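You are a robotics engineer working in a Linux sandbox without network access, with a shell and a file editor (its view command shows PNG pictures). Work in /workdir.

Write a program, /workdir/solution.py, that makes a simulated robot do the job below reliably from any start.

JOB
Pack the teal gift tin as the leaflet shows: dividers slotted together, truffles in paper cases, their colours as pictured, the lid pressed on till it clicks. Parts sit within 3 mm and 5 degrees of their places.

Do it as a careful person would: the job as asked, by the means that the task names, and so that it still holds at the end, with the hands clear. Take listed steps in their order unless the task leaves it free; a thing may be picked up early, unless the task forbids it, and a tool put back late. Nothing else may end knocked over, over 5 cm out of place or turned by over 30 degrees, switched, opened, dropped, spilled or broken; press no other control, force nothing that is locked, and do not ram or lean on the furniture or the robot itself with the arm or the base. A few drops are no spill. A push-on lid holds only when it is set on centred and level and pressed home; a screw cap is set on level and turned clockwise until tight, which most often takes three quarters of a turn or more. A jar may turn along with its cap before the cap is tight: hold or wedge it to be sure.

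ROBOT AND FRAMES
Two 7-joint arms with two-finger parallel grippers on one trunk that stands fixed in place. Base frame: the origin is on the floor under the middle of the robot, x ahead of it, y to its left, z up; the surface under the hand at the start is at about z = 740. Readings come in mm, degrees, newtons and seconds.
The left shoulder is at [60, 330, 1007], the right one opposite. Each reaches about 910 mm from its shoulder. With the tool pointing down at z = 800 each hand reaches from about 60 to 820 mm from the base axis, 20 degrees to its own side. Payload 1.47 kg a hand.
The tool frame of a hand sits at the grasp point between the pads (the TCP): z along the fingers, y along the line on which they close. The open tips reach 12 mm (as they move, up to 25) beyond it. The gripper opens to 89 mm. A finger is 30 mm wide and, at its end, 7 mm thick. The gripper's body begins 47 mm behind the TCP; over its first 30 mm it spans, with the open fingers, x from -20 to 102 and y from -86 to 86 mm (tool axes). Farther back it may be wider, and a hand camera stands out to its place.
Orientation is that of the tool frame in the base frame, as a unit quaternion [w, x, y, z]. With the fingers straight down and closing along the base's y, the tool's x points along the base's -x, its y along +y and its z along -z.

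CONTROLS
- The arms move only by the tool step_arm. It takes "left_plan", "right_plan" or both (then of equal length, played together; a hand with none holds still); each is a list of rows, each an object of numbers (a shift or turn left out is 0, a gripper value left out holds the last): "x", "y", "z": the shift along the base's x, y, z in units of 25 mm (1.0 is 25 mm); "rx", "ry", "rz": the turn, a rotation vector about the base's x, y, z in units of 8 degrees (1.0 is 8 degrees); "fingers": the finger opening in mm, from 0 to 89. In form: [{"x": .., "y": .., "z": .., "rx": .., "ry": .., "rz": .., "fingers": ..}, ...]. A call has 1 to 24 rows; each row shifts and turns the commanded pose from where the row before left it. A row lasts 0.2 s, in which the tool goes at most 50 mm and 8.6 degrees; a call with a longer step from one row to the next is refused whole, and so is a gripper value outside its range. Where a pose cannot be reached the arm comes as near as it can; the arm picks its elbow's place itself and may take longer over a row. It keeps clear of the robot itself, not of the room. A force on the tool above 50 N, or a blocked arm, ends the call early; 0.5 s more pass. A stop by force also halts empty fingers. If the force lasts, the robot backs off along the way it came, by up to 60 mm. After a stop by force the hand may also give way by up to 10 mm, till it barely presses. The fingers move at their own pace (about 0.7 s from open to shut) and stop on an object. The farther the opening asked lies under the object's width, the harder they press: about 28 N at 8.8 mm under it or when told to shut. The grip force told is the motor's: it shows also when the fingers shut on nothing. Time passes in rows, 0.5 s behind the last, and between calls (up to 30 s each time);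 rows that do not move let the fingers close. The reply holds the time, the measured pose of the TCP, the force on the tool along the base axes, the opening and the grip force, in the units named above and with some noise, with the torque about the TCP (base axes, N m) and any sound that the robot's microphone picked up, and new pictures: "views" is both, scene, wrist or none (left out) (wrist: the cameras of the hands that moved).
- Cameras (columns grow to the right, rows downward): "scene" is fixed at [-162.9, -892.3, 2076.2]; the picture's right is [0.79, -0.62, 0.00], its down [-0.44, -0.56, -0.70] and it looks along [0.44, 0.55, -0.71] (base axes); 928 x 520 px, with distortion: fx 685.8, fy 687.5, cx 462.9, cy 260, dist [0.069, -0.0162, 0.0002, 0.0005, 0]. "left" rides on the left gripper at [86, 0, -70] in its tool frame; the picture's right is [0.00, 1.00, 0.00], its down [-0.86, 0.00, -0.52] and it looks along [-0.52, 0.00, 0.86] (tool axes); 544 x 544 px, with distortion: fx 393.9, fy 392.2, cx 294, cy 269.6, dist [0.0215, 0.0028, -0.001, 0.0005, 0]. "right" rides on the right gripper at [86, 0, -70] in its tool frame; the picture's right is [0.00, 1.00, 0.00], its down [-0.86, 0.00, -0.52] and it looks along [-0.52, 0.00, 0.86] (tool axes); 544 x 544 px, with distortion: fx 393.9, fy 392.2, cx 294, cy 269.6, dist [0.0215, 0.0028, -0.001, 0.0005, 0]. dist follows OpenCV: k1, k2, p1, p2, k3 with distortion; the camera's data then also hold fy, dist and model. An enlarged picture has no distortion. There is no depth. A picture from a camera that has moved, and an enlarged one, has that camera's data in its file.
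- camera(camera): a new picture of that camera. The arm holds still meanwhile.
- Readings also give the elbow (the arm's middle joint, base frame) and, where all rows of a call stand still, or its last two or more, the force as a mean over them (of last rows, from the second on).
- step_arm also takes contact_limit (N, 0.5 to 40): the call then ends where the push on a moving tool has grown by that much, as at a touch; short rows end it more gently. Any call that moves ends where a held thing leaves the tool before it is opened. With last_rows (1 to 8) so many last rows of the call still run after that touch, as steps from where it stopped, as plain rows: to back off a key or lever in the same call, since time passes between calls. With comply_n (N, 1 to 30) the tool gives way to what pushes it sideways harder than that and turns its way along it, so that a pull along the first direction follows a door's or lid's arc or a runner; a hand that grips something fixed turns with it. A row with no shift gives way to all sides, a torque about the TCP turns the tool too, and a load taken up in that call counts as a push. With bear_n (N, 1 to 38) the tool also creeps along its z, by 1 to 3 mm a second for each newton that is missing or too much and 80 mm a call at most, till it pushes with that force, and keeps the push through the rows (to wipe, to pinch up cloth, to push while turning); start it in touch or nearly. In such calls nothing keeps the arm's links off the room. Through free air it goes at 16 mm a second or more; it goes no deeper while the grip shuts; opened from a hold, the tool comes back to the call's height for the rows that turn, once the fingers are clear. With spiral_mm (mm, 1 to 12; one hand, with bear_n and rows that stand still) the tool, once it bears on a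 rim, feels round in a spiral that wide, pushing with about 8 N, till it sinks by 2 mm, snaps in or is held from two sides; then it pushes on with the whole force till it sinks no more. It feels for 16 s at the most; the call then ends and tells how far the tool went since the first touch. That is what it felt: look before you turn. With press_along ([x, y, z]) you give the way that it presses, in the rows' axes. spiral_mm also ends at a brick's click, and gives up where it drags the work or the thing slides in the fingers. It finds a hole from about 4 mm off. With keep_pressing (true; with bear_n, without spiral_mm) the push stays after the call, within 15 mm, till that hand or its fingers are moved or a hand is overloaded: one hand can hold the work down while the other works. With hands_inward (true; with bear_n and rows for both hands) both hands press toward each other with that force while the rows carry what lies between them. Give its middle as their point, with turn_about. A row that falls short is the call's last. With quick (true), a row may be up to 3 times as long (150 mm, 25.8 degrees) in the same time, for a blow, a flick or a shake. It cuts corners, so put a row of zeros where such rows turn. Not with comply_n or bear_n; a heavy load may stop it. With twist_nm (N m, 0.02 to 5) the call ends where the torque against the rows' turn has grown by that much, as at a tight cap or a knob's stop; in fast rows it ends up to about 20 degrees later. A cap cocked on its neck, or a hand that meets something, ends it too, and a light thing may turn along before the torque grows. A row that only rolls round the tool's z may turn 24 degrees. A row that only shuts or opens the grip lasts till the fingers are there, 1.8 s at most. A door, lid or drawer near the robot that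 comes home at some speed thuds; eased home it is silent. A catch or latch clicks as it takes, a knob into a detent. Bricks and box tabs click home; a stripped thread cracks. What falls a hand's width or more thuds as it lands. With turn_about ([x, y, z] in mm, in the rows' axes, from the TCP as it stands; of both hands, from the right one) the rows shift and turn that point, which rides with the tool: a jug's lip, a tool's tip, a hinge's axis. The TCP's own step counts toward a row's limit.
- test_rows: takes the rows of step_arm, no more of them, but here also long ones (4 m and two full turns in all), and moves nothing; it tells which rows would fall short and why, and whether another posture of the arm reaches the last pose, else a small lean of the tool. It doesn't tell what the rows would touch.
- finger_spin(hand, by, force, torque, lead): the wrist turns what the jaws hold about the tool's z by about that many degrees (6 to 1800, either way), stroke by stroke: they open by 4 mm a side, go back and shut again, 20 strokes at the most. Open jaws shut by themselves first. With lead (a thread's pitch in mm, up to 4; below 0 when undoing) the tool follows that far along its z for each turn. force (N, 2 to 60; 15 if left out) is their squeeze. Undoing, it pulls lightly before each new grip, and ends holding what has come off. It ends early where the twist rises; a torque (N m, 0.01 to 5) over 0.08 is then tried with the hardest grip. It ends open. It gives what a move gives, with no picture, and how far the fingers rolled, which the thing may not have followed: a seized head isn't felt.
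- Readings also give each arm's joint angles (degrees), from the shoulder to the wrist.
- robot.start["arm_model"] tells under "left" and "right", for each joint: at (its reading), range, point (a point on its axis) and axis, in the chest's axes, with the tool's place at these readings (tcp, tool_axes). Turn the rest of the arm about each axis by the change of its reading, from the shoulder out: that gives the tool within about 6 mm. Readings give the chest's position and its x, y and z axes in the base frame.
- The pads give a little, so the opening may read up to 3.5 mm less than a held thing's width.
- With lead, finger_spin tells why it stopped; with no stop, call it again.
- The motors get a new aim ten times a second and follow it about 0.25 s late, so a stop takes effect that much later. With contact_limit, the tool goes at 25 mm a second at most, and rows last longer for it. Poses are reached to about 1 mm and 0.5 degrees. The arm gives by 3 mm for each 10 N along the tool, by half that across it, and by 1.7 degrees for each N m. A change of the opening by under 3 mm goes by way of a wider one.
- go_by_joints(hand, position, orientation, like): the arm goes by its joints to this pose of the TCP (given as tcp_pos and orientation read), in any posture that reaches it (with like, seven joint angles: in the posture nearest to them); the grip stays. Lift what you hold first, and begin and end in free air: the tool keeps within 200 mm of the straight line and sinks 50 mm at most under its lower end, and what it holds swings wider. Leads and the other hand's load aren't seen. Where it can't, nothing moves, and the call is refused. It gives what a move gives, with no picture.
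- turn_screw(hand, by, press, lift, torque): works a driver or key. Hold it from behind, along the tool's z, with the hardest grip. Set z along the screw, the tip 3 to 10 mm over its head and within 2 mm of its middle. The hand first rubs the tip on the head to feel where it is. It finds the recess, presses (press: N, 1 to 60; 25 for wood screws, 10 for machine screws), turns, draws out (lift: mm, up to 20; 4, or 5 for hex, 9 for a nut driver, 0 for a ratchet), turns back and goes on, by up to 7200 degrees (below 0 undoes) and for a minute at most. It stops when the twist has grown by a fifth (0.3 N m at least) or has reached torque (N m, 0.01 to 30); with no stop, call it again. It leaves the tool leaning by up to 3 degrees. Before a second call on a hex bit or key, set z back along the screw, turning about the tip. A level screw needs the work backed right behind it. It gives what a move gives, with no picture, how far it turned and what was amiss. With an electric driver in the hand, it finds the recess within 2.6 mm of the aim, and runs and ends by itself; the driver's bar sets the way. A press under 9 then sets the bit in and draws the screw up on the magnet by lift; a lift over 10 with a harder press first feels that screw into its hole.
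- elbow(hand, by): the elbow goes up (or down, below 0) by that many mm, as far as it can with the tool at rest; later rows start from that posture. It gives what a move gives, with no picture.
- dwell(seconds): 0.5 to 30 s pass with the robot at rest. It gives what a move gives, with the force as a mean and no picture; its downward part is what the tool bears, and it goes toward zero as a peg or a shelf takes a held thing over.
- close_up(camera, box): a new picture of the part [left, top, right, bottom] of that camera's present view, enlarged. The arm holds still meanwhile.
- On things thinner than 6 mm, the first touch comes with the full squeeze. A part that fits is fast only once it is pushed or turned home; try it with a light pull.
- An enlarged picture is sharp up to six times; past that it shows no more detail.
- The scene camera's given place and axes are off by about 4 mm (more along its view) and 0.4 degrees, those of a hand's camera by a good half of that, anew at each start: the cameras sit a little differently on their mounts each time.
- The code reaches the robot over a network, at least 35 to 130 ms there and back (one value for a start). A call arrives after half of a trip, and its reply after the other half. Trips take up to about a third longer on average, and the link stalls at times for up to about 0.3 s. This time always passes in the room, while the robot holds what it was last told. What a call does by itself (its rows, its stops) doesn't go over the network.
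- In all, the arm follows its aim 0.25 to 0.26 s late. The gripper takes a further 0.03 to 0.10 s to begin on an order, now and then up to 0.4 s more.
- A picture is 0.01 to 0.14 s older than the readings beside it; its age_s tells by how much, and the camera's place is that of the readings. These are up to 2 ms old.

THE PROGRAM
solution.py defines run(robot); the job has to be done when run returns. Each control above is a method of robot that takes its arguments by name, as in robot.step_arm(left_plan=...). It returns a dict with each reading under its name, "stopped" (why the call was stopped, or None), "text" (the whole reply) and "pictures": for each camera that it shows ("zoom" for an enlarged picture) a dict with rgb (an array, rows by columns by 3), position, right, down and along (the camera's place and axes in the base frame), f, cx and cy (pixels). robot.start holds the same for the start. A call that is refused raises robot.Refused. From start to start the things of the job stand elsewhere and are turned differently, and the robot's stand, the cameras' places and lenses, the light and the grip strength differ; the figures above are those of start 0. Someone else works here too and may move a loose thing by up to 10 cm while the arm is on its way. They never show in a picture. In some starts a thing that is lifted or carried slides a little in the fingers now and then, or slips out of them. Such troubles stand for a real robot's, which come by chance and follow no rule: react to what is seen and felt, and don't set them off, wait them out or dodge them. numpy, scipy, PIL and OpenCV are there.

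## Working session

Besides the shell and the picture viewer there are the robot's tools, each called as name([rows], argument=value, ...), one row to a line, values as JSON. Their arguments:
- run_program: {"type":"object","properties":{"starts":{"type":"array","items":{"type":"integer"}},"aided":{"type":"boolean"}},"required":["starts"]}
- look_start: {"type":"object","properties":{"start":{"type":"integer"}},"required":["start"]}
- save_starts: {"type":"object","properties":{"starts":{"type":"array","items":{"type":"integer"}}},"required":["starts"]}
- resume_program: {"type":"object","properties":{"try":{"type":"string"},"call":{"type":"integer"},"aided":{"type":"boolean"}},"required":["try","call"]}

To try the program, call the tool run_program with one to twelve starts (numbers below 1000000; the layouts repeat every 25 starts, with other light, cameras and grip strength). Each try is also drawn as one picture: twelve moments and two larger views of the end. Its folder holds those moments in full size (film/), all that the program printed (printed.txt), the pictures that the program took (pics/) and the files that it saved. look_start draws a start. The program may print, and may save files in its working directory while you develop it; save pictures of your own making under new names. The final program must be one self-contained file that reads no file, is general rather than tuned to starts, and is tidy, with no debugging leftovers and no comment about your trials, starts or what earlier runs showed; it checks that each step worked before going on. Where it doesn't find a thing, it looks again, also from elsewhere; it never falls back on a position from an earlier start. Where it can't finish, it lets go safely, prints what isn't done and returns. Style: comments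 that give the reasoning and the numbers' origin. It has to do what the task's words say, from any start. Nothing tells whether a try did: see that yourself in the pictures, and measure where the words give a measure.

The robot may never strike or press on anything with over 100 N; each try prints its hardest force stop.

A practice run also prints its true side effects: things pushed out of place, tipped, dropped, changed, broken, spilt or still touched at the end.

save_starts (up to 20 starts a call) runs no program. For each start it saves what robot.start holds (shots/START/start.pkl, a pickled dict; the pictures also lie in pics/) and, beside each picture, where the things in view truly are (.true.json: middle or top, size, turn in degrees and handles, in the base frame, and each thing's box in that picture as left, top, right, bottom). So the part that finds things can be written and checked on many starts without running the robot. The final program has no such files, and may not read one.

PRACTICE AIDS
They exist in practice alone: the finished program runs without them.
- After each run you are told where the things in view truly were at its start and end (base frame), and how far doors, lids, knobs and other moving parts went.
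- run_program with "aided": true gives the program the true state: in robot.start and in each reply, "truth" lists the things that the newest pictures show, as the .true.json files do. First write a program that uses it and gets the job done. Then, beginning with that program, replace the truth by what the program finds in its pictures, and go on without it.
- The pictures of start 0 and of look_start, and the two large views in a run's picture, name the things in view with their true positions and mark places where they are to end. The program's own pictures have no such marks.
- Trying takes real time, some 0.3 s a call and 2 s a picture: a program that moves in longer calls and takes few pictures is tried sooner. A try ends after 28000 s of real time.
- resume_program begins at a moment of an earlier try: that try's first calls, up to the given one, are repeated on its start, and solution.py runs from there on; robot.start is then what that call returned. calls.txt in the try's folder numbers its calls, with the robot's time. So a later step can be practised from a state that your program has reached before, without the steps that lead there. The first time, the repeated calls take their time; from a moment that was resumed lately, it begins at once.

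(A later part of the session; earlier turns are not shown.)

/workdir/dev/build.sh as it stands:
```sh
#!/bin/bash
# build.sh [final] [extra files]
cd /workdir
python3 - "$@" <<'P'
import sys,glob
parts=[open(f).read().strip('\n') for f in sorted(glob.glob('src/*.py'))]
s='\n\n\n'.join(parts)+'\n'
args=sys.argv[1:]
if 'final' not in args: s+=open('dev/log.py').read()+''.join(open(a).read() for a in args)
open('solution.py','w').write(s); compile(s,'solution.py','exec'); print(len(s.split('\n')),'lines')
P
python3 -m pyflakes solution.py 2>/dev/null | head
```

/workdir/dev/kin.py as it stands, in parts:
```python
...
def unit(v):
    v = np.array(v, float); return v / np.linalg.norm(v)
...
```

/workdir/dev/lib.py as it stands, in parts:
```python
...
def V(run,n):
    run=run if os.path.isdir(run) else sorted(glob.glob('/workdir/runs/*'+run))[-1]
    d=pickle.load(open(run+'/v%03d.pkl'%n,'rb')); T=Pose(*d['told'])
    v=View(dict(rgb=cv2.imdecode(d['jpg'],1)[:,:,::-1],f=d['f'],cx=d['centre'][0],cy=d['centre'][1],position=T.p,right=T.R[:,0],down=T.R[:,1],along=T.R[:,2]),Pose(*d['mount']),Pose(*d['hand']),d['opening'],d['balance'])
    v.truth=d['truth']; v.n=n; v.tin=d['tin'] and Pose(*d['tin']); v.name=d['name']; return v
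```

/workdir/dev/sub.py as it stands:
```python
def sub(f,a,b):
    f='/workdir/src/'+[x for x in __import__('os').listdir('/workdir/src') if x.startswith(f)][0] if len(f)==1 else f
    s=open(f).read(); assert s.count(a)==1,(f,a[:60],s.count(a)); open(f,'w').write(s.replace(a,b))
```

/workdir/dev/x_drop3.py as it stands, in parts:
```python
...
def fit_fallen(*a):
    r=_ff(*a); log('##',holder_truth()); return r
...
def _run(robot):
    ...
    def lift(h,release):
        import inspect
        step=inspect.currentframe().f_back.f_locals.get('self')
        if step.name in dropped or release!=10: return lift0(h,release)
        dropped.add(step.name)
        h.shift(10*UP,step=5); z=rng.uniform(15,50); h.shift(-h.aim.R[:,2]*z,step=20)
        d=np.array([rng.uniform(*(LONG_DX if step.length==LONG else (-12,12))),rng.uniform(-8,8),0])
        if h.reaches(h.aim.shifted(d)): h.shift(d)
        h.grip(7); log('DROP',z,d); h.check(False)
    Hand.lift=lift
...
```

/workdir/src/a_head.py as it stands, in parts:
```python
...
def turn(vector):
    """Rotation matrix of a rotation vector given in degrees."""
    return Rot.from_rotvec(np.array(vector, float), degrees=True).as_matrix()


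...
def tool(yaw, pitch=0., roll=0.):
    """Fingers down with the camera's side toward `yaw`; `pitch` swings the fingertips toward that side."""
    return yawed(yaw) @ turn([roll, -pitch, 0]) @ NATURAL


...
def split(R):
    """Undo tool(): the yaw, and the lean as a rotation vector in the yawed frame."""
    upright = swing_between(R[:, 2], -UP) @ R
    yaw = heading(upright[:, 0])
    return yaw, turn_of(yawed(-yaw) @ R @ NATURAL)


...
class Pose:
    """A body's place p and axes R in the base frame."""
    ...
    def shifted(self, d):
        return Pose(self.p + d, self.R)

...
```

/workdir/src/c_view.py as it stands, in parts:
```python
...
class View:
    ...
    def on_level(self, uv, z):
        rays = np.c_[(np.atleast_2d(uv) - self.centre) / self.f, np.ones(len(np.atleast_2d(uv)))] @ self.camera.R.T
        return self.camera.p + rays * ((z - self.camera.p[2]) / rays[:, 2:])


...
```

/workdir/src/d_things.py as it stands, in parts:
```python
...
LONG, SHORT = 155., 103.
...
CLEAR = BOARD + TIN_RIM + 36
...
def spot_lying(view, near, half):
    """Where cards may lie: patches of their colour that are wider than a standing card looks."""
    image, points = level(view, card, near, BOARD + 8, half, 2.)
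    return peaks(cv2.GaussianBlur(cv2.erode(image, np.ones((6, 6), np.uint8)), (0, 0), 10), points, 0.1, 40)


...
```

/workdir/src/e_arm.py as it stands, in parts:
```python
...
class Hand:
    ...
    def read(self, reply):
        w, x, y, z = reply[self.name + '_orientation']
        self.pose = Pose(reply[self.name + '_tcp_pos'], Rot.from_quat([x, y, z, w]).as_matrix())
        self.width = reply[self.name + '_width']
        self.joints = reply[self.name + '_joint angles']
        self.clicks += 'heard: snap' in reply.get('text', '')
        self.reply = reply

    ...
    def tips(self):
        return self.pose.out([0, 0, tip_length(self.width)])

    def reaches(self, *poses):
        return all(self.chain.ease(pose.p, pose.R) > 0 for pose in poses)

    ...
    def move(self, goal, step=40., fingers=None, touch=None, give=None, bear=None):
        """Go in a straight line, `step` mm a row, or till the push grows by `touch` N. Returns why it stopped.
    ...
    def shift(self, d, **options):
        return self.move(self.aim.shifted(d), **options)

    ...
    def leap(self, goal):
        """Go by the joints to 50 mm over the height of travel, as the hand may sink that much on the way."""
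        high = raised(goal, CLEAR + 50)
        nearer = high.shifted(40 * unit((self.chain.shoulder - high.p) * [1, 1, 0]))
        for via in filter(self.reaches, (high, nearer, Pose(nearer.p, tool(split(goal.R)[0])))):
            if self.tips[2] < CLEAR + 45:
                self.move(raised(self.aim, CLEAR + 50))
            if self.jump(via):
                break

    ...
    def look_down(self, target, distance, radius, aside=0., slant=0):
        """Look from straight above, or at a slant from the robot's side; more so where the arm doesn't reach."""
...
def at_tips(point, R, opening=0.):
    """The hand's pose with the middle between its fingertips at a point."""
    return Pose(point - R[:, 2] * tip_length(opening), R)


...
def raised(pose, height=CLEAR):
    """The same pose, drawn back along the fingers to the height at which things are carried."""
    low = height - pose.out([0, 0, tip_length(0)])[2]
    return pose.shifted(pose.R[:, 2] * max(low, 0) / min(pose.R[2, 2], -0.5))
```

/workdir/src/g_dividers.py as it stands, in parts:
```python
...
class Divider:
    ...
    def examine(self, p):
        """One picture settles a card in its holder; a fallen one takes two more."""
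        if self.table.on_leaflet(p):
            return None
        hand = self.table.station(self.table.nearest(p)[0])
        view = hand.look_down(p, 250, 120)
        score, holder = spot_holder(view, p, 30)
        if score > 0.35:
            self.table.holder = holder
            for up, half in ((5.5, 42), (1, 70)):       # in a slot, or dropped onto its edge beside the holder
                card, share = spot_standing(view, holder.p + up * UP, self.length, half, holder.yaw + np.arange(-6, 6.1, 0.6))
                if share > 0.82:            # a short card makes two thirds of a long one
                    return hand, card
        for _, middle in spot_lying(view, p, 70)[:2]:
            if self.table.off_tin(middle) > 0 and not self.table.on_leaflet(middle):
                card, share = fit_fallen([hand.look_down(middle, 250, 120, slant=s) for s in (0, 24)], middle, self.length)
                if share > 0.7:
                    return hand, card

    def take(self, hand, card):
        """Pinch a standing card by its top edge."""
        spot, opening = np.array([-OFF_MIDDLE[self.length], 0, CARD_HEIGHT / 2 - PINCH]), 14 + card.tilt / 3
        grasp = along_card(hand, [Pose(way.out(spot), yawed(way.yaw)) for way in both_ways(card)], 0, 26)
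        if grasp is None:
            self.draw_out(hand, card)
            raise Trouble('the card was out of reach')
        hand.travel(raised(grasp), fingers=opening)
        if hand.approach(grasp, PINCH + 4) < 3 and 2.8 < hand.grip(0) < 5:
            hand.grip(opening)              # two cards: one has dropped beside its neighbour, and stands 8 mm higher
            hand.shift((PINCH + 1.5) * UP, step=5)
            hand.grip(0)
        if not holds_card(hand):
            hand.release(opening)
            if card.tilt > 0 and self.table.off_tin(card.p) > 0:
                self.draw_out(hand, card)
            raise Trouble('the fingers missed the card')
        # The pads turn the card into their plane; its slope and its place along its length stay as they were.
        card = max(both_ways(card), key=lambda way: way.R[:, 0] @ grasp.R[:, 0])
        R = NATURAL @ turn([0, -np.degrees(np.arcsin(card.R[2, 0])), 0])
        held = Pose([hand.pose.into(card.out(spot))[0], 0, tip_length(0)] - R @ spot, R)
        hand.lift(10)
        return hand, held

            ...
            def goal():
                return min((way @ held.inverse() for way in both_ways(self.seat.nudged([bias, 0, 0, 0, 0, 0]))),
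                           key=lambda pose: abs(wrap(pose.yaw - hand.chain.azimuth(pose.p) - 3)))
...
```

```bash
cd /workdir && grep -E "##|fit_fallen|draw_out|scoop|approach|grip|spot_held|inspect" $(ls -d runs/*_start100 | tail -1)/log.txt | grep -v "! " | cut -c1-160 | head -60
```

```text
 251.7 c28   = inspect  -> v008 TRUE tin [572.0, -62.0, 776.0] y180.0 (est-true [3.6 2.9]);
 264.4 c37   = fit_fallen (v010 v011) (<819.0,199.0,759.9 y-90.8 t62.6> 0.71) TRUE long divider [819.0, 175.0, 762.0] y-91.0 t122
 270.2 c40    > scoop the long divider left <819.0,199.0,759.9 y-90.8 t62.6>
 270.2 c40     > draw_out the long divider left <819.0,199.0,759.9 y-90.8 t62.6>
 286.6 c44      = grip left 62 -> 69.80 27.7N
 291.4 c46      = grip left 80 -> 79.50 0.0N
 297.1 c50   = inspect  -> v012 TRUE tin [572.0, -62.0, 776.0] y180.0 (est-true [ 0.3 -0.5]);
 306.1 c58   = fit_fallen (v014 v015) (<819.9,155.2,753.5 y-90.5 t90.0> 0.71) TRUE long divider [820.0, 175.0, 755.0] y-90.0 t90
 311.8 c61    > scoop the long divider left <819.9,155.2,753.5 y-90.5 t90.0>
 311.8 c61     > draw_out the long divider left <819.9,155.2,753.5 y-90.5 t90.0>
 348.2 c78      = approach left <815.4,217.4,777.3 y-90.7 t12.0> -> 3.34 err [-2.2  0.9]
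 349.3 c79      ## DRAG <814.6,218.0,780.3 y-90.6 t12.2> <749.5,288.6,780.8 y-50.5 t0.0>
 360.1 c84   = inspect  -> v021 TRUE tin [572.0, -62.0, 776.0] y180.0 (est-true [-0.2 -0.9]);
 368.9 c90   = fit_fallen (v023 v024) (<777.0,235.1,754.2 y-68.1 t90.0> 0.97) TRUE long divider [777.0, 236.0, 755.0] y-68.0 t90
 374.7 c93    > scoop the long divider left <777.0,235.1,754.2 y-68.1 t90.0>
 390.6 c97     = approach left <749.4,303.7,777.3 y111.9 t10.0> 10 -> 3.63 err [-0.7  0. ]
 394.4 c100    = grip left 20.00 -> 25.80 25.7N
 397.5 c102   = scoop -> <-77.2,0.0,14.7 y-0.4 t89.9> 
 398.4 c103   * None ['left hand out of reach, approached as far as the arm can: row 1 (row 1: the arm is stretched; short by 9.0 mm and 0.0 degrees)']
 399.2 c104   * None ['left hand out of reach, approached as far as the arm can: row 1 (row 1: the arm is stretched; short by 31.0 mm and 0.0 degrees)']
 399.9 c105   * None ['left hand out of reach, approached as far as the arm can: row 1 (row 1: the arm is stretched; short by 26.0 mm and 0.0 degrees)']
 417.0 c111   = grip right 0 -> 2.00 24.3N
 418.4 c112   = grip left 40.00 -> 40.10 0.0N
 434.2 c122    = spot_held v026 (<570.1,-62.7,843.2 y179.7 t0.5> 0.80) TRUE long divider [571.0, -63.0, 844.0] y0.0 t1
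 451.2 c133   = approach right <577.9,-60.8,842.6 y-0.3 t0.5> 0.00 -> -0.60 err [0.1 0.4]
 462.6 c141    = spot_held v028 (<580.3,-60.1,845.9 y179.6 t11.0> 0.79) TRUE long divider [577.0, -60.0, 847.0] y0.0 t10
 480.0 c152   = approach right <578.0,-60.9,841.2 y-0.2 t11.4> 0.00 -> -0.48 err [-0.4  0.2]
 484.7 c154   = grip right 10 -> 10.00 0.0N
 490.3 c158  = inspect  -> v029 TRUE tin [573.0, -61.0, 776.0] y180.0 (est-true [2.6 3.6]); l[-1  1 20] y0 t0
 510.4 c169  = inspect  -> v031 TRUE tin [573.0, -61.0, 776.0] y180.0 (est-true [-2.6  3.6]); l[ 0  1 20] y0 t0
```

```bash
cd /workdir && sed -n 1,50p src/e_arm.py; grep -n -A14 "= scoop" runs/054_start100/log.txt | cut -c1-200; grep -c "arm is stretched" runs/*/log.txt | grep -v ":0" | tail -12
```

```text
class Chain:
    """An arm's kinematics, from the model that the robot gives at the start."""

    def __init__(self, model, chest):
        self.at = np.array(model['at'], float)
        self.limits = np.array(model['range'], float)
        self.points = np.array(model['point'], float) + chest
        self.axes = unit(model['axis'])
        self.tcp = np.array(model['tcp'], float) + chest
        self.tool = Rot.from_matrix(np.array(model['tool_axes'], float).T).as_matrix()
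        self.shoulder = self.points[0]

    def forward(self, q):
        R, t = np.eye(3), np.zeros(3)
        points, axes = [], []
        for p, a, T in zip(self.points, self.axes, turn(self.axes * (q - self.at)[:, None])):
            points.append(R @ p + t)
            axes.append(R @ a)
            R, t = R @ T, t + R @ (p - T @ p)
        return R @ self.tcp + t, R @ self.tool, np.array(points), np.array(axes)

    def azimuth(self, p):
        return heading(p - self.shoulder)

    def solve(self, p, R):
        """Joint angles for a pose with the elbow straight up (joint 3 at zero), or None."""
        q = np.array([self.azimuth(p - 250 * R[:, 2]) * self.axes[0][2], 20, 0, 95, 0, 65, 0.])
        _, R0, _, axes = self.forward(q)
        q[6] = np.degrees(np.arctan2(np.cross(R0[:, 0], R[:, 0]) @ axes[6], R0[:, 0] @ R[:, 0]))
        free = [0, 1, 3, 4, 5, 6]
        for _ in range(25):
            p1, R1, points, axes = self.forward(q)
            error = np.r_[p - p1, 200 * np.radians(turn_of(R @ R1.T))]
            if np.linalg.norm(error) < 0.5:
                q[6] = wrap(q[6])
                return q
            J = np.vstack([np.cross(axes, p1 - points).T, 200 * axes.T])[:, free]
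            step = np.degrees(np.linalg.solve(J.T @ J + 50 * np.eye(6), J.T @ error))
            q[free] += step * min(1, 20 / np.abs(step).max())
            q[3] = max(q[3], 26)            # the elbow is straight at 23 degrees
        return None

    def ease(self, p, R):
        """Degrees to spare before a stretched elbow, a joint's stop or a wrung wrist; below 0 is out of reach."""
        q = self.solve(p, R)
        if q is None:
            return -90.
        stops = np.minimum(q - self.limits[:, 0], self.limits[:, 1] - q)
        return min(q[3] - 31, stops.min() - 8, 80 - abs(q[4]))

44: 397.5 c102   = scoop -> <-77.2,0.0,14.7 y-0.4 t89.9> 
45- 398.4 c103   * None ['left hand out of reach, approached as far as the arm can: row 1 (row 1: the arm is stretched; short by 9.0 mm and 0.0 degrees)']
46- 398.4 c103   * REFUSED go_by_joints it found no way there; nothing moved
47- 399.2 c104   * None ['left hand out of reach, approached as far as the arm can: row 1 (row 1: the arm is stretched; short by 31.0 mm and 0.0 degrees)']
48- 399.2 c104   * REFUSED go_by_joints it found no way there; nothing moved
49- 399.9 c105   * None ['left hand out of reach, approached as far as the arm can: row 1 (row 1: the arm is stretched; short by 26.0 mm and 0.0 degrees)']
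50- 417.0 c111   = grip right 0 -> 2.00 24.3N
51- 418.4 c112   = grip left 40.00 -> 40.10 0.0N
52- 423.4 c115  = hand_over -> (right <0.0,0.0,28.3 y180.0 t0.0>) 
53- 423.4 c115  > insert the long divider right <0.0,0.0,28.3 y180.0 t0.0>
54- 429.4 c119   = follow_tin  right -> (True v025) <576.1,-60.8,753.5 y-0.3 t0.0> TRUE long divider [571.0, -63.0, 844.0] y0.0 t1
55- 429.4 c119   > watch the long divider right <0.0,0.0,28.3 y180.0 t0.0>
56- 434.2 c122    = spot_held v026 (<570.1,-62.7,843.2 y179.7 t0.5> 0.80) TRUE long divider [571.0, -63.0, 844.0] y0.0 t1
57- 440.3 c124   = watch -> <-1.5,-0.0,28.1 y-180.0 t0.5> 
58- 451.2 c133   = approach right <577.9,-60.8,842.6 y-0.3 t0.5> 0.00 -> -0.60 err [0.1 0.4]
runs/035_start1/log.txt:8
runs/036_start1/log.txt:7
runs/039_start19/log.txt:1
runs/049_start8/log.txt:1
runs/050_start100/log.txt:1
runs/054_start100/log.txt:3
```

```bash
cd /workdir && cat > /tmp/e.py <<'E'
exec(open('dev/sub.py').read())
sub('e',"""        high = raised(goal, CLEAR + 50)
        nearer = high.shifted(40 * unit((self.chain.shoulder - high.p) * [1, 1, 0]))
        for via in filter(self.reaches, (high, nearer, Pose(nearer.p, tool(split(goal.R)[0])))):
            if self.tips[2] < CLEAR + 45:
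                self.move(raised(self.aim, CLEAR + 50))
""","""        def over(pose):
            high = raised(pose, CLEAR + 50)
            return high, high.shifted(40 * unit((self.chain.shoulder - high.p) * [1, 1, 0]))
        (up, up_and_in), (high, nearer) = over(self.aim), over(goal)
        for via in filter(self.reaches, (high, nearer, Pose(nearer.p, tool(split(goal.R)[0])))):
            if self.tips[2] < CLEAR + 45:
                self.move(next(filter(self.reaches, (up, up_and_in)), up))
""")
sub('g',"""                card, share = fit_fallen([hand.look_down(middle, 250, 120, slant=s) for s in (0, 24)], middle, self.length)
                if share > 0.7:
""","""                card, share = self.measure(hand, middle)
                if share > 0.5 and np.linalg.norm((card.p - middle)[:2]) > 18:      # an end may have been out of view
                    card, share = self.measure(hand, card.p)
                if share > 0.7:
""")
sub('g',"""    def take(self, hand, card):
""","""    def measure(self, hand, middle):
        return fit_fallen([hand.look_down(middle, 250, 135, slant=slant) for slant in (0, 24)], middle, self.length)

    def take(self, hand, card):
""")
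sub('dev/x_drop3.py',"""        d=np.array([rng.uniform(*(LONG_DX if step.length==LONG else (-12,12))),rng.uniform(-8,8),0])
        if h.reaches(h.aim.shifted(d)): h.shift(d)
""","""        d=np.array([rng.uniform(*(LONG_DX if step.length==LONG else SHORT_DX)),rng.uniform(-15,15),0])
        tip=h.tips+d
        for lean in np.arange(rng.uniform(-10,10),30,3):
            g=at_tips(tip,turn([0,-lean,rng.uniform(-6,6)])@h.aim.R)
            if h.reaches(g): h.move(g); break
""")
E
python3 /tmp/e.py; cat > /tmp/t2.py <<'E'
exec(open('/workdir/dev/lib.py').read())
for a,b,c in ((9,10,11),(13,14,15)):
    v=V('054_start100',a); print([(round(s,2),p) for s,p in spot_lying(v,np.array([759,175,765.]),70)])
    v=V('054_start100',b); print(v.on_level(np.array(v.rgb.shape[:2])/2,761))
E
python3 /tmp/t2.py
```

```text
[(np.float32(0.37), array([829. , 245. , 761.5])), (np.float32(0.33), array([829. , 105. , 761.5])), (np.float32(0.28), array([829. , 177. , 761.5]))]
[[828.39 241.56 761.  ]]
[(np.float32(0.63), array([829. , 105. , 761.5])), (np.float32(0.58), array([829. , 245. , 761.5])), (np.float32(0.5), array([829. , 173. , 761.5]))]
[[827.85 101.1  761.  ]]
```

```bash
cd /workdir && cat > /tmp/x1.py <<'E'

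SEED=2; LONG_DX=(14,32); SHORT_DX=(-40,15); NCARDS=3
E
dev/build.sh dev/x_drop3.py /tmp/x1.py
```

```text
2076 lines
```

run_program(starts=[3,6,9,18,2,13], aided=true)

```text
start 3: the program ran to its end; ended at 1217 s after 663 calls; force stops 0; side effects: none; picture: runs/055_start3/film.png
truly, at the start (base frame, mm): gift tin middle [481.0, -78.0, 776.0], turned -83.0 degrees; long divider middle [745.0, 275.0, 771.0], turned -90.0 degrees; short divider middle [673.0, 275.0, 771.0], turned -90.0 degrees; short divider middle [709.0, 275.0, 771.0], turned -90.0 degrees; paper case middle [538.0, 143.0, 763.0], turned 72.0 degrees; dark truffle middle [664.0, -117.0, 774.0], turned -90.0 degrees; paper case middle [814.0, 326.0, 749.0], turned 90.0 degrees; coconut truffle middle [604.0, -117.0, 774.0], turned -40.0 degrees; paper case middle [581.0, 340.0, 763.0], turned 145.0 degrees; pistachio truffle middle [664.0, -233.0, 774.0], turned 10.0 degrees; paper case middle [679.0, 410.0, 763.0], turned 89.0 degrees; pistachio truffle middle [604.0, -175.0, 774.0], turned 60.0 degrees; paper case middle [563.0, 427.0, 763.0], turned -179.0 degrees; coconut truffle middle [604.0, -233.0, 774.0], turned 110.0 degrees; paper case middle [456.0, 401.0, 763.0], turned -150.0 degrees; dark truffle middle [664.0, -175.0, 774.0], turned 160.0 degrees
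truly, at the end (base frame, mm): gift tin middle [508.0, 10.0, 776.0], turned -103.0 degrees; long divider middle [508.0, 10.0, 773.0], turned -103.0 degrees; short divider middle [501.0, -15.0, 773.0], turned 167.0 degrees; short divider middle [514.0, 35.0, 773.0], turned -13.0 degrees; paper case middle [538.0, 143.0, 763.0], turned 72.0 degrees; dark truffle middle [664.0, -117.0, 774.0], turned -90.0 degrees; paper case middle [814.0, 326.0, 749.0], turned 90.0 degrees; coconut truffle middle [604.0, -117.0, 774.0], turned -40.0 degrees; paper case middle [581.0, 342.0, 763.0], turned 144.0 degrees; pistachio truffle middle [664.0, -233.0, 774.0], turned 10.0 degrees; paper case middle [679.0, 410.0, 763.0], turned 89.0 degrees; pistachio truffle middle [604.0, -175.0, 774.0], turned 60.0 degrees; paper case middle [563.0, 427.0, 763.0], turned -179.0 degrees; coconut truffle middle [604.0, -233.0, 774.0], turned 110.0 degrees; paper case middle [456.0, 401.0, 763.0], turned -150.0 degrees; dark truffle middle [664.0, -175.0, 774.0], turned 160.0 degrees
the long divider: the fingers are empty
the first short divider: the fingers are empty
the second short divider: the fingers are empty
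the second short divider: the fallen card could not be taken where it lay
the second short divider: the fallen card could not be taken where it lay
the second short divider: the fallen card could not be taken where it lay
the second short divider: the fallen card could not be taken where it lay
the second short divider: the fallen card could not be taken where it lay
the second short divider: the fallen card could not be taken where it lay
ok
t=1217 calls=663 pics=122

start 6: the program ran to its end; ended at 748 s after 433 calls; force stops 0; side effects: none; picture: runs/055_start6/film.png
truly, at the start (base frame, mm): gift tin middle [509.0, 5.0, 775.0], turned -31.0 degrees; long divider middle [795.0, 175.0, 771.0], turned -90.0 degrees; short divider middle [723.0, 175.0, 771.0], turned -90.0 degrees; short divider middle [759.0, 175.0, 771.0], turned -90.0 degrees; paper case middle [575.0, 164.0, 763.0], turned 72.0 degrees; dark truffle middle [714.0, -217.0, 774.0], turned -90.0 degrees; paper case middle [691.0, 326.0, 763.0], turned 32.0 degrees; coconut truffle middle [654.0, -217.0, 774.0], turned -40.0 degrees; paper case middle [518.0, 261.0, 763.0], turned 89.0 degrees; pistachio truffle middle [714.0, -333.0, 774.0], turned 10.0 degrees; paper case middle [519.0, -167.0, 763.0], turned 147.0 degrees; pistachio truffle middle [654.0, -275.0, 774.0], turned 60.0 degrees; paper case middle [655.0, -9.0, 763.0], turned 97.0 degrees; coconut truffle middle [654.0, -333.0, 774.0], turned 110.0 degrees; paper case middle [756.0, 264.0, 763.0], turned 7.0 degrees; dark truffle middle [714.0, -275.0, 774.0], turned 160.0 degrees
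truly, at the end (base frame, mm): gift tin middle [550.0, 6.0, 776.0], turned -81.0 degrees; long divider middle [550.0, 6.0, 773.0], turned 99.0 degrees; short divider middle [554.0, -20.0, 773.0], turned 9.0 degrees; short divider middle [547.0, 31.0, 773.0], turned 9.0 degrees; paper case middle [575.0, 164.0, 763.0], turned 72.0 degrees; dark truffle middle [714.0, -217.0, 774.0], turned -90.0 degrees; paper case middle [691.0, 326.0, 763.0], turned 32.0 degrees; coconut truffle middle [654.0, -217.0, 774.0], turned -40.0 degrees; paper case middle [518.0, 261.0, 763.0], turned 89.0 degrees; pistachio truffle middle [714.0, -333.0, 774.0], turned 10.0 degrees; paper case middle [519.0, -167.0, 763.0], turned 147.0 degrees; pistachio truffle middle [654.0, -275.0, 774.0], turned 60.0 degrees; paper case middle [655.0, -9.0, 763.0], turned 97.0 degrees; coconut truffle middle [654.0, -333.0, 774.0], turned 110.0 degrees; paper case middle [756.0, 264.0, 763.0], turned 7.0 degrees; dark truffle middle [714.0, -275.0, 774.0], turned 160.0 degrees
the long divider: the fingers are empty
the long divider: the fallen card could not be taken where it lay
the long divider: the fallen card could not be taken where it lay
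the long divider: the fallen card could not be taken where it lay
the first short divider: the fingers are empty
ok
t=748 calls=433 pics=94

start 9: the program ran to its end; ended at 480 s after 271 calls; force stops 0; side effects: none; picture: runs/055_start9/film.png
truly, at the start (base frame, mm): gift tin middle [539.0, 10.0, 776.0], turned -90.0 degrees; long divider middle [745.0, 225.0, 771.0], turned -90.0 degrees; short divider middle [673.0, 225.0, 771.0], turned -90.0 degrees; short divider middle [709.0, 225.0, 771.0], turned -90.0 degrees; paper case middle [552.0, 133.0, 763.0], turned -169.0 degrees; dark truffle middle [664.0, -167.0, 774.0], turned -90.0 degrees; paper case middle [440.0, 94.0, 763.0], turned -71.0 degrees; coconut truffle middle [604.0, -167.0, 774.0], turned -40.0 degrees; paper case middle [533.0, 252.0, 763.0], turned -62.0 degrees; pistachio truffle middle [664.0, -283.0, 774.0], turned 10.0 degrees; paper case middle [454.0, 319.0, 763.0], turned -116.0 degrees; pistachio truffle middle [604.0, -225.0, 774.0], turned 60.0 degrees; paper case middle [453.0, 190.0, 763.0], turned -32.0 degrees; coconut truffle middle [604.0, -283.0, 774.0], turned 110.0 degrees; paper case middle [637.0, 360.0, 763.0], turned -4.0 degrees; dark truffle middle [664.0, -225.0, 774.0], turned 160.0 degrees
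truly, at the end (base frame, mm): gift tin middle [539.0, 11.0, 776.0], turned -90.0 degrees; long divider middle [540.0, 11.0, 773.0], turned -90.0 degrees; short divider middle [540.0, -15.0, 773.0], turned 0.0 degrees; short divider middle [540.0, 37.0, 773.0], turned 1.0 degrees; paper case middle [552.0, 133.0, 763.0], turned -169.0 degrees; paper case middle [440.0, 94.0, 763.0], turned -71.0 degrees; paper case middle [533.0, 252.0, 763.0], turned -62.0 degrees; pistachio truffle middle [664.0, -283.0, 774.0], turned 10.0 degrees; paper case middle [454.0, 319.0, 763.0], turned -116.0 degrees; paper case middle [453.0, 190.0, 763.0], turned -32.0 degrees; paper case middle [637.0, 360.0, 763.0], turned -4.0 degrees; dark truffle middle [664.0, -225.0, 774.0], turned 160.0 degrees; clear lid middle [699.0, 10.0, 771.0], turned -90.0 degrees; shallow dish middle [634.0, -225.0, 764.0], turned -90.0 degrees
the long divider: the fingers are empty
the first short divider: the fingers are empty
the first short divider: the fingers are empty
ok
t=480 calls=271 pics=51

start 18: the program ran to its end; ended at 479 s after 275 calls; force stops 0; side effects: none; picture: runs/055_start18/film.png
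truly, at the start (base frame, mm): gift tin middle [528.0, 141.0, 776.0], turned -101.0 degrees; long divider middle [741.0, 383.0, 771.0], turned -90.0 degrees; short divider middle [669.0, 382.0, 771.0], turned -90.0 degrees; short divider middle [705.0, 383.0, 771.0], turned -90.0 degrees; paper case middle [599.0, 426.0, 763.0], turned 17.0 degrees; dark truffle middle [661.0, -10.0, 774.0], turned -90.0 degrees; paper case middle [447.0, 494.0, 763.0], turned 47.0 degrees; coconut truffle middle [601.0, -10.0, 774.0], turned -40.0 degrees; paper case middle [512.0, 493.0, 763.0], turned 3.0 degrees; pistachio truffle middle [662.0, -126.0, 774.0], turned 10.0 degrees; paper case middle [655.0, 499.0, 763.0], turned 97.0 degrees; pistachio truffle middle [602.0, -68.0, 774.0], turned 60.0 degrees; paper case middle [613.0, 307.0, 763.0], turned -48.0 degrees; coconut truffle middle [602.0, -126.0, 774.0], turned 110.0 degrees; paper case middle [446.0, 382.0, 763.0], turned 137.0 degrees; dark truffle middle [662.0, -68.0, 774.0], turned 160.0 degrees
truly, at the end (base frame, mm): gift tin middle [513.0, 125.0, 776.0], turned -101.0 degrees; long divider middle [514.0, 125.0, 773.0], turned -101.0 degrees; short divider middle [519.0, 150.0, 773.0], turned 168.0 degrees; short divider middle [509.0, 99.0, 773.0], turned 169.0 degrees; paper case middle [599.0, 426.0, 763.0], turned 17.0 degrees; dark truffle middle [661.0, -10.0, 774.0], turned -90.0 degrees; paper case middle [447.0, 494.0, 763.0], turned 47.0 degrees; coconut truffle middle [601.0, -10.0, 774.0], turned -40.0 degrees; paper case middle [512.0, 493.0, 763.0], turned 3.0 degrees; pistachio truffle middle [662.0, -126.0, 774.0], turned 10.0 degrees; paper case middle [655.0, 499.0, 763.0], turned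 97.0 degrees; pistachio truffle middle [602.0, -68.0, 774.0], turned 60.0 degrees; paper case middle [613.0, 307.0, 763.0], turned -48.0 degrees; coconut truffle middle [602.0, -126.0, 774.0], turned 110.0 degrees; paper case middle [446.0, 382.0, 763.0], turned 137.0 degrees; dark truffle middle [662.0, -68.0, 774.0], turned 160.0 degrees
the long divider: the fingers are empty
the first short divider: the fingers are empty
ok
t=479 calls=275 pics=52

start 2: the program ran to its end; ended at 754 s after 433 calls; force stops 0; side effects: none; picture: runs/055_start2/film.png
truly, at the start (base frame, mm): gift tin middle [503.0, 33.0, 775.0], turned 89.0 degrees; long divider middle [795.0, 325.0, 771.0], turned -90.0 degrees; short divider middle [723.0, 325.0, 771.0], turned -90.0 degrees; short divider middle [759.0, 325.0, 771.0], turned -90.0 degrees; paper case middle [630.0, 459.0, 763.0], turned 75.0 degrees; dark truffle middle [714.0, -67.0, 774.0], turned -90.0 degrees; paper case middle [542.0, 286.0, 763.0], turned 56.0 degrees; coconut truffle middle [654.0, -67.0, 774.0], turned -40.0 degrees; paper case middle [565.0, 185.0, 763.0], turned -84.0 degrees; pistachio truffle middle [714.0, -183.0, 774.0], turned 10.0 degrees; paper case middle [681.0, 236.0, 763.0], turned 81.0 degrees; pistachio truffle middle [654.0, -125.0, 774.0], turned 60.0 degrees; paper case middle [701.0, 431.0, 763.0], turned -46.0 degrees; coconut truffle middle [654.0, -183.0, 774.0], turned 110.0 degrees; paper case middle [501.0, 185.0, 763.0], turned 42.0 degrees; dark truffle middle [714.0, -125.0, 774.0], turned 160.0 degrees
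truly, at the end (base frame, mm): gift tin middle [542.0, 33.0, 776.0], turned 89.0 degrees; long divider middle [543.0, 34.0, 773.0], turned 89.0 degrees; short divider middle [543.0, 8.0, 773.0], turned -1.0 degrees; short divider middle [543.0, 59.0, 773.0], turned -1.0 degrees; paper case middle [630.0, 459.0, 763.0], turned 75.0 degrees; dark truffle middle [714.0, -67.0, 774.0], turned -90.0 degrees; paper case middle [542.0, 286.0, 763.0], turned 56.0 degrees; coconut truffle middle [654.0, -67.0, 774.0], turned -40.0 degrees; paper case middle [565.0, 185.0, 763.0], turned -84.0 degrees; pistachio truffle middle [714.0, -183.0, 774.0], turned 10.0 degrees; paper case middle [681.0, 236.0, 763.0], turned 81.0 degrees; pistachio truffle middle [654.0, -125.0, 774.0], turned 60.0 degrees; paper case middle [701.0, 431.0, 763.0], turned -46.0 degrees; coconut truffle middle [654.0, -183.0, 774.0], turned 110.0 degrees; paper case middle [501.0, 185.0, 763.0], turned 42.0 degrees; dark truffle middle [714.0, -125.0, 774.0], turned 160.0 degrees
the long divider: the fingers are empty
the long divider: the fallen card could not be taken where it lay
the long divider: the fallen card could not be taken where it lay
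the long divider: the fallen card could not be taken where it lay
the first short divider: the fingers are empty
ok
t=754 calls=433 pics=95

start 13: the program ran to its end; ended at 823 s after 499 calls; force stops 0; side effects: none; picture: runs/055_start13/film.png
truly, at the start (base frame, mm): gift tin middle [519.0, 53.0, 776.0], turned -2.0 degrees; long divider middle [745.0, 225.0, 771.0], turned -90.0 degrees; short divider middle [673.0, 225.0, 771.0], turned -90.0 degrees; short divider middle [709.0, 225.0, 771.0], turned -90.0 degrees; paper case middle [529.0, 160.0, 763.0], turned -90.0 degrees; dark truffle middle [664.0, -167.0, 774.0], turned -90.0 degrees; paper case middle [596.0, 365.0, 763.0], turned 42.0 degrees; coconut truffle middle [604.0, -167.0, 774.0], turned -40.0 degrees; paper case middle [436.0, 191.0, 763.0], turned -129.0 degrees; pistachio truffle middle [664.0, -283.0, 774.0], turned 10.0 degrees; paper case middle [690.0, 321.0, 763.0], turned 113.0 degrees; pistachio truffle middle [604.0, -225.0, 774.0], turned 60.0 degrees; paper case middle [547.0, 227.0, 763.0], turned 59.0 degrees; coconut truffle middle [604.0, -283.0, 774.0], turned 110.0 degrees; paper case middle [456.0, 356.0, 763.0], turned -78.0 degrees; dark truffle middle [664.0, -225.0, 774.0], turned 160.0 degrees
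truly, at the end (base frame, mm): gift tin middle [518.0, 53.0, 776.0], turned -2.0 degrees; long divider middle [518.0, 53.0, 773.0], turned -2.0 degrees; short divider middle [541.0, 306.0, 755.0], turned -117.0 degrees; short divider middle [544.0, 52.0, 773.0], turned -92.0 degrees; paper case middle [529.0, 160.0, 763.0], turned -90.0 degrees; dark truffle middle [664.0, -167.0, 774.0], turned -90.0 degrees; paper case middle [594.0, 370.0, 763.0], turned 35.0 degrees; coconut truffle middle [604.0, -167.0, 774.0], turned -40.0 degrees; paper case middle [436.0, 191.0, 763.0], turned -129.0 degrees; pistachio truffle middle [664.0, -283.0, 774.0], turned 10.0 degrees; paper case middle [690.0, 321.0, 763.0], turned 113.0 degrees; pistachio truffle middle [604.0, -225.0, 774.0], turned 60.0 degrees; paper case middle [546.0, 226.0, 763.0], turned 59.0 degrees; coconut truffle middle [604.0, -283.0, 774.0], turned 110.0 degrees; paper case middle [456.0, 356.0, 763.0], turned -78.0 degrees; dark truffle middle [664.0, -225.0, 774.0], turned 160.0 degrees
the long divider: the fingers are empty
the first short divider: the fingers are empty
the second short divider: the fingers are empty
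the second short divider: the fallen card could not be taken where it lay
the second short divider: the fallen card could not be taken where it lay
the second short divider: the left hand cannot get a view of [528. 296. 762.]
the second short divider: the left hand cannot get a view of [536. 294. 762.]
the second short divider: the left hand cannot get a view of [534. 280. 762.]
the second short divider: the left hand cannot get a view of [535. 292. 762.]
the second short divider: the left hand cannot get a view of [534. 292. 762.]
the second short divider: the left hand cannot get a view of [535. 294. 762.]
the second short divider: the left hand cannot get a view of [534. 280. 762.]
the second short divider: the left hand cannot get a view of [535. 294. 762.]
the second short divider: the left hand cannot get a view of [535. 295. 762.]
stopped the second short divider did not work out
t=823 calls=499 pics=125
```

```bash
cd /workdir && cp keep/final_v1.py solution.py
```

```text
(no output)
```

```bash
cd /workdir && for s in 3 13 6 2; do echo "== $s"; grep -E "DROP|## DRAG|> scoop|grip left (20|62)|t10.0> 10 ->" runs/055_start$s/log.txt | sed 's/the \(first \|second \)\?\(short\|long\) divider left//; s/= approach left//' | cut -c1-130; done
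```

```text
== 3
 184.2 c107   DROP 45.73372125759363 [20.98  0.76  0.  ]
 294.9 c172   DROP 21.9947612318899 [-5.42 -3.9   0.  ]
 398.7 c231   DROP 22.626255875022274 [-22.73   9.82   0.  ]
 423.3 c248   > scoop  <648.3,285.1,760.3 y-90.2 t63.7>
 444.4 c256    = grip left 20.00 -> 20.30 0.4N
 467.7 c267    = grip left 20.00 -> 20.00 0.9N
 510.6 c290     ## DRAG <648.4,248.5,787.4 y-90.0 t0.1> <609.7,238.3,787.4 y-90.2 t0.0>
 539.9 c308   > scoop  <649.6,284.8,760.0 y-90.2 t63.8>
 566.8 c320    = grip left 20.00 -> 18.20 1.7N
 595.5 c336    = grip left 20.00 -> 20.30 0.3N
 640.0 c360     ## DRAG <649.8,249.3,787.3 y-90.2 t0.2> <611.1,239.1,787.3 y-90.2 t0.0>
 669.0 c378   > scoop  <651.7,284.3,759.3 y-90.1 t63.4>
 751.4 c420     ## DRAG <652.3,248.6,787.8 y-90.0 t0.2> <613.7,238.3,787.8 y-90.1 t0.0>
 780.2 c438   > scoop  <652.6,284.1,759.4 y-89.8 t63.6>
 820.0 c454    = grip left 20.00 -> 19.90 0.6N
 864.1 c477     ## DRAG <652.7,248.7,788.0 y-89.7 t0.3> <612.7,248.6,788.0 y-89.8 t0.0>
 892.8 c495   > scoop  <653.6,283.4,760.1 y-89.7 t62.7>
 913.0 c502    = grip left 20.00 -> 20.00 0.2N
 933.3 c511    = grip left 20.00 -> 17.50 0.7N
 975.8 c535     ## DRAG <653.7,248.4,782.4 y-89.6 t0.1> <613.7,248.2,782.4 y-89.7 t0.0>
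1008.5 c557   > scoop  <613.9,283.5,753.9 y-89.9 t90.0>
1021.4 c560     <613.8,331.5,777.0 y90.1 t10.0> 10 -> 21.58 err [ 0.3 -2.4]
1034.9 c565     <614.0,235.5,777.0 y-89.9 t10.0> 10 -> 15.78 err [0.2 1.6]
1077.2 c589     ## DRAG <614.9,247.2,780.1 y-89.8 t0.3> <580.3,227.1,780.1 y-109.9 t0.0>
1106.5 c607   > scoop  <596.9,265.6,753.9 y-107.1 t90.0>
1128.4 c617     <582.7,219.7,777.0 y-107.1 t10.0> 10 -> 3.80 err [-0.1 -0.6]
1132.5 c620    = grip left 20.00 -> 26.10 18.9N
== 13
 123.8 c69    DROP 19.600243659128687 [22.16 12.21  0.  ]
 235.8 c133   DROP 40.07495638836868 [-37.8  -13.31   0.  ]
 351.3 c202   DROP 48.429148531949146 [-18.11   3.84   0.  ]
 374.8 c219   > scoop  <651.4,231.5,760.9 y-89.8 t60.2>
 398.9 c229    = grip left 20.00 -> 18.00 1.5N
 428.2 c245    = grip left 20.00 -> 19.80 0.4N
 472.4 c269     ## DRAG <651.7,267.4,778.9 y-89.8 t0.2> <611.7,267.2,778.9 y-89.8 t0.0>
 506.6 c291   > scoop  <597.2,300.0,754.9 y-99.4 t90.0>
 520.3 c294     <589.4,252.7,778.0 y-99.4 t10.0> 10 -> 15.95 err [-0.6  1.6]
 533.7 c299     <605.1,347.3,778.0 y80.6 t10.0> 10 -> 19.45 err [-1.6  0.3]
 577.0 c322     ## DRAG <592.9,265.3,780.2 y80.5 t0.1> <494.3,281.7,780.2 y60.6 t0.0>
== 6
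 165.7 c97    DROP 16.80922932185144 [ 24.41 -13.08   0.  ]
 188.4 c114   > scoop  <821.3,160.1,760.0 y89.4 t65.3>
 203.8 c118     = grip left 62 -> 70.10 20.4N
 232.7 c139   > scoop  <829.8,161.7,754.2 y91.8 t90.0>
 272.1 c156     ## DRAG <822.8,224.4,780.1 y-88.4 t12.3> <796.4,319.5,780.5 y-88.2 t6.0>
 305.5 c178   > scoop  <808.5,249.9,754.1 y93.0 t90.0>
 343.0 c196     ## DRAG <802.4,311.8,780.1 y-86.9 t6.3> <769.3,329.9,780.2 y-67.0 t0.0>
 386.0 c224   > scoop  <800.2,269.9,754.0 y111.3 t90.0>
 407.7 c234     <781.0,319.3,777.1 y111.3 t10.0> 10 -> 3.84 err [-0.5 -0. ]
 411.6 c237    = grip left 20.00 -> 25.50 13.2N
 551.9 c321   DROP 44.71899062718471 [ 1.62 -6.42  0.  ]
 642.8 c378   > scoop  <716.0,163.2,766.3 y96.2 t90.0>
 663.6 c386     <710.9,210.8,789.4 y96.2 t10.0> 10 -> 3.51 err [ 0.  -0.7]
 667.2 c389    = grip left 20.00 -> 25.80 11.8N
== 2
 172.9 c102   DROP 28.756761705615645 [ 27.34 -11.63   0.  ]
 196.6 c119   > scoop  <818.7,315.7,759.5 y88.8 t63.5>
 212.0 c123     = grip left 62 -> 69.70 17.9N
 239.9 c142   > scoop  <824.9,317.3,754.7 y92.6 t90.0>
 279.3 c159     ## DRAG <817.8,377.6,780.2 y92.7 t9.2> <766.5,461.9,780.5 y112.6 t3.0>
 315.6 c181   > scoop  <804.5,398.2,753.8 y112.3 t90.0>
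 353.8 c199     ## DRAG <779.2,453.9,780.1 y-67.7 t3.0> <748.8,478.6,780.1 y-67.7 t0.0>
 386.2 c221   > scoop  <781.4,420.5,754.1 y114.1 t90.0>
 401.4 c225     <759.7,468.9,777.1 y114.1 t10.0> 10 -> 3.85 err [-0.  -0.1]
 405.1 c228    = grip left 20.00 -> 26.20 11.6N
 547.0 c313   DROP 16.513389878755486 [ -7.66 -14.83   0.  ]
 645.4 c376   > scoop  <731.2,310.3,765.7 y-78.3 t90.0>
 661.1 c380     <721.5,357.2,788.7 y101.7 t10.0> 10 -> 4.15 err [ 0.2 -0.3]
 665.2 c383    = grip left 20.00 -> 25.80 12.0N
```

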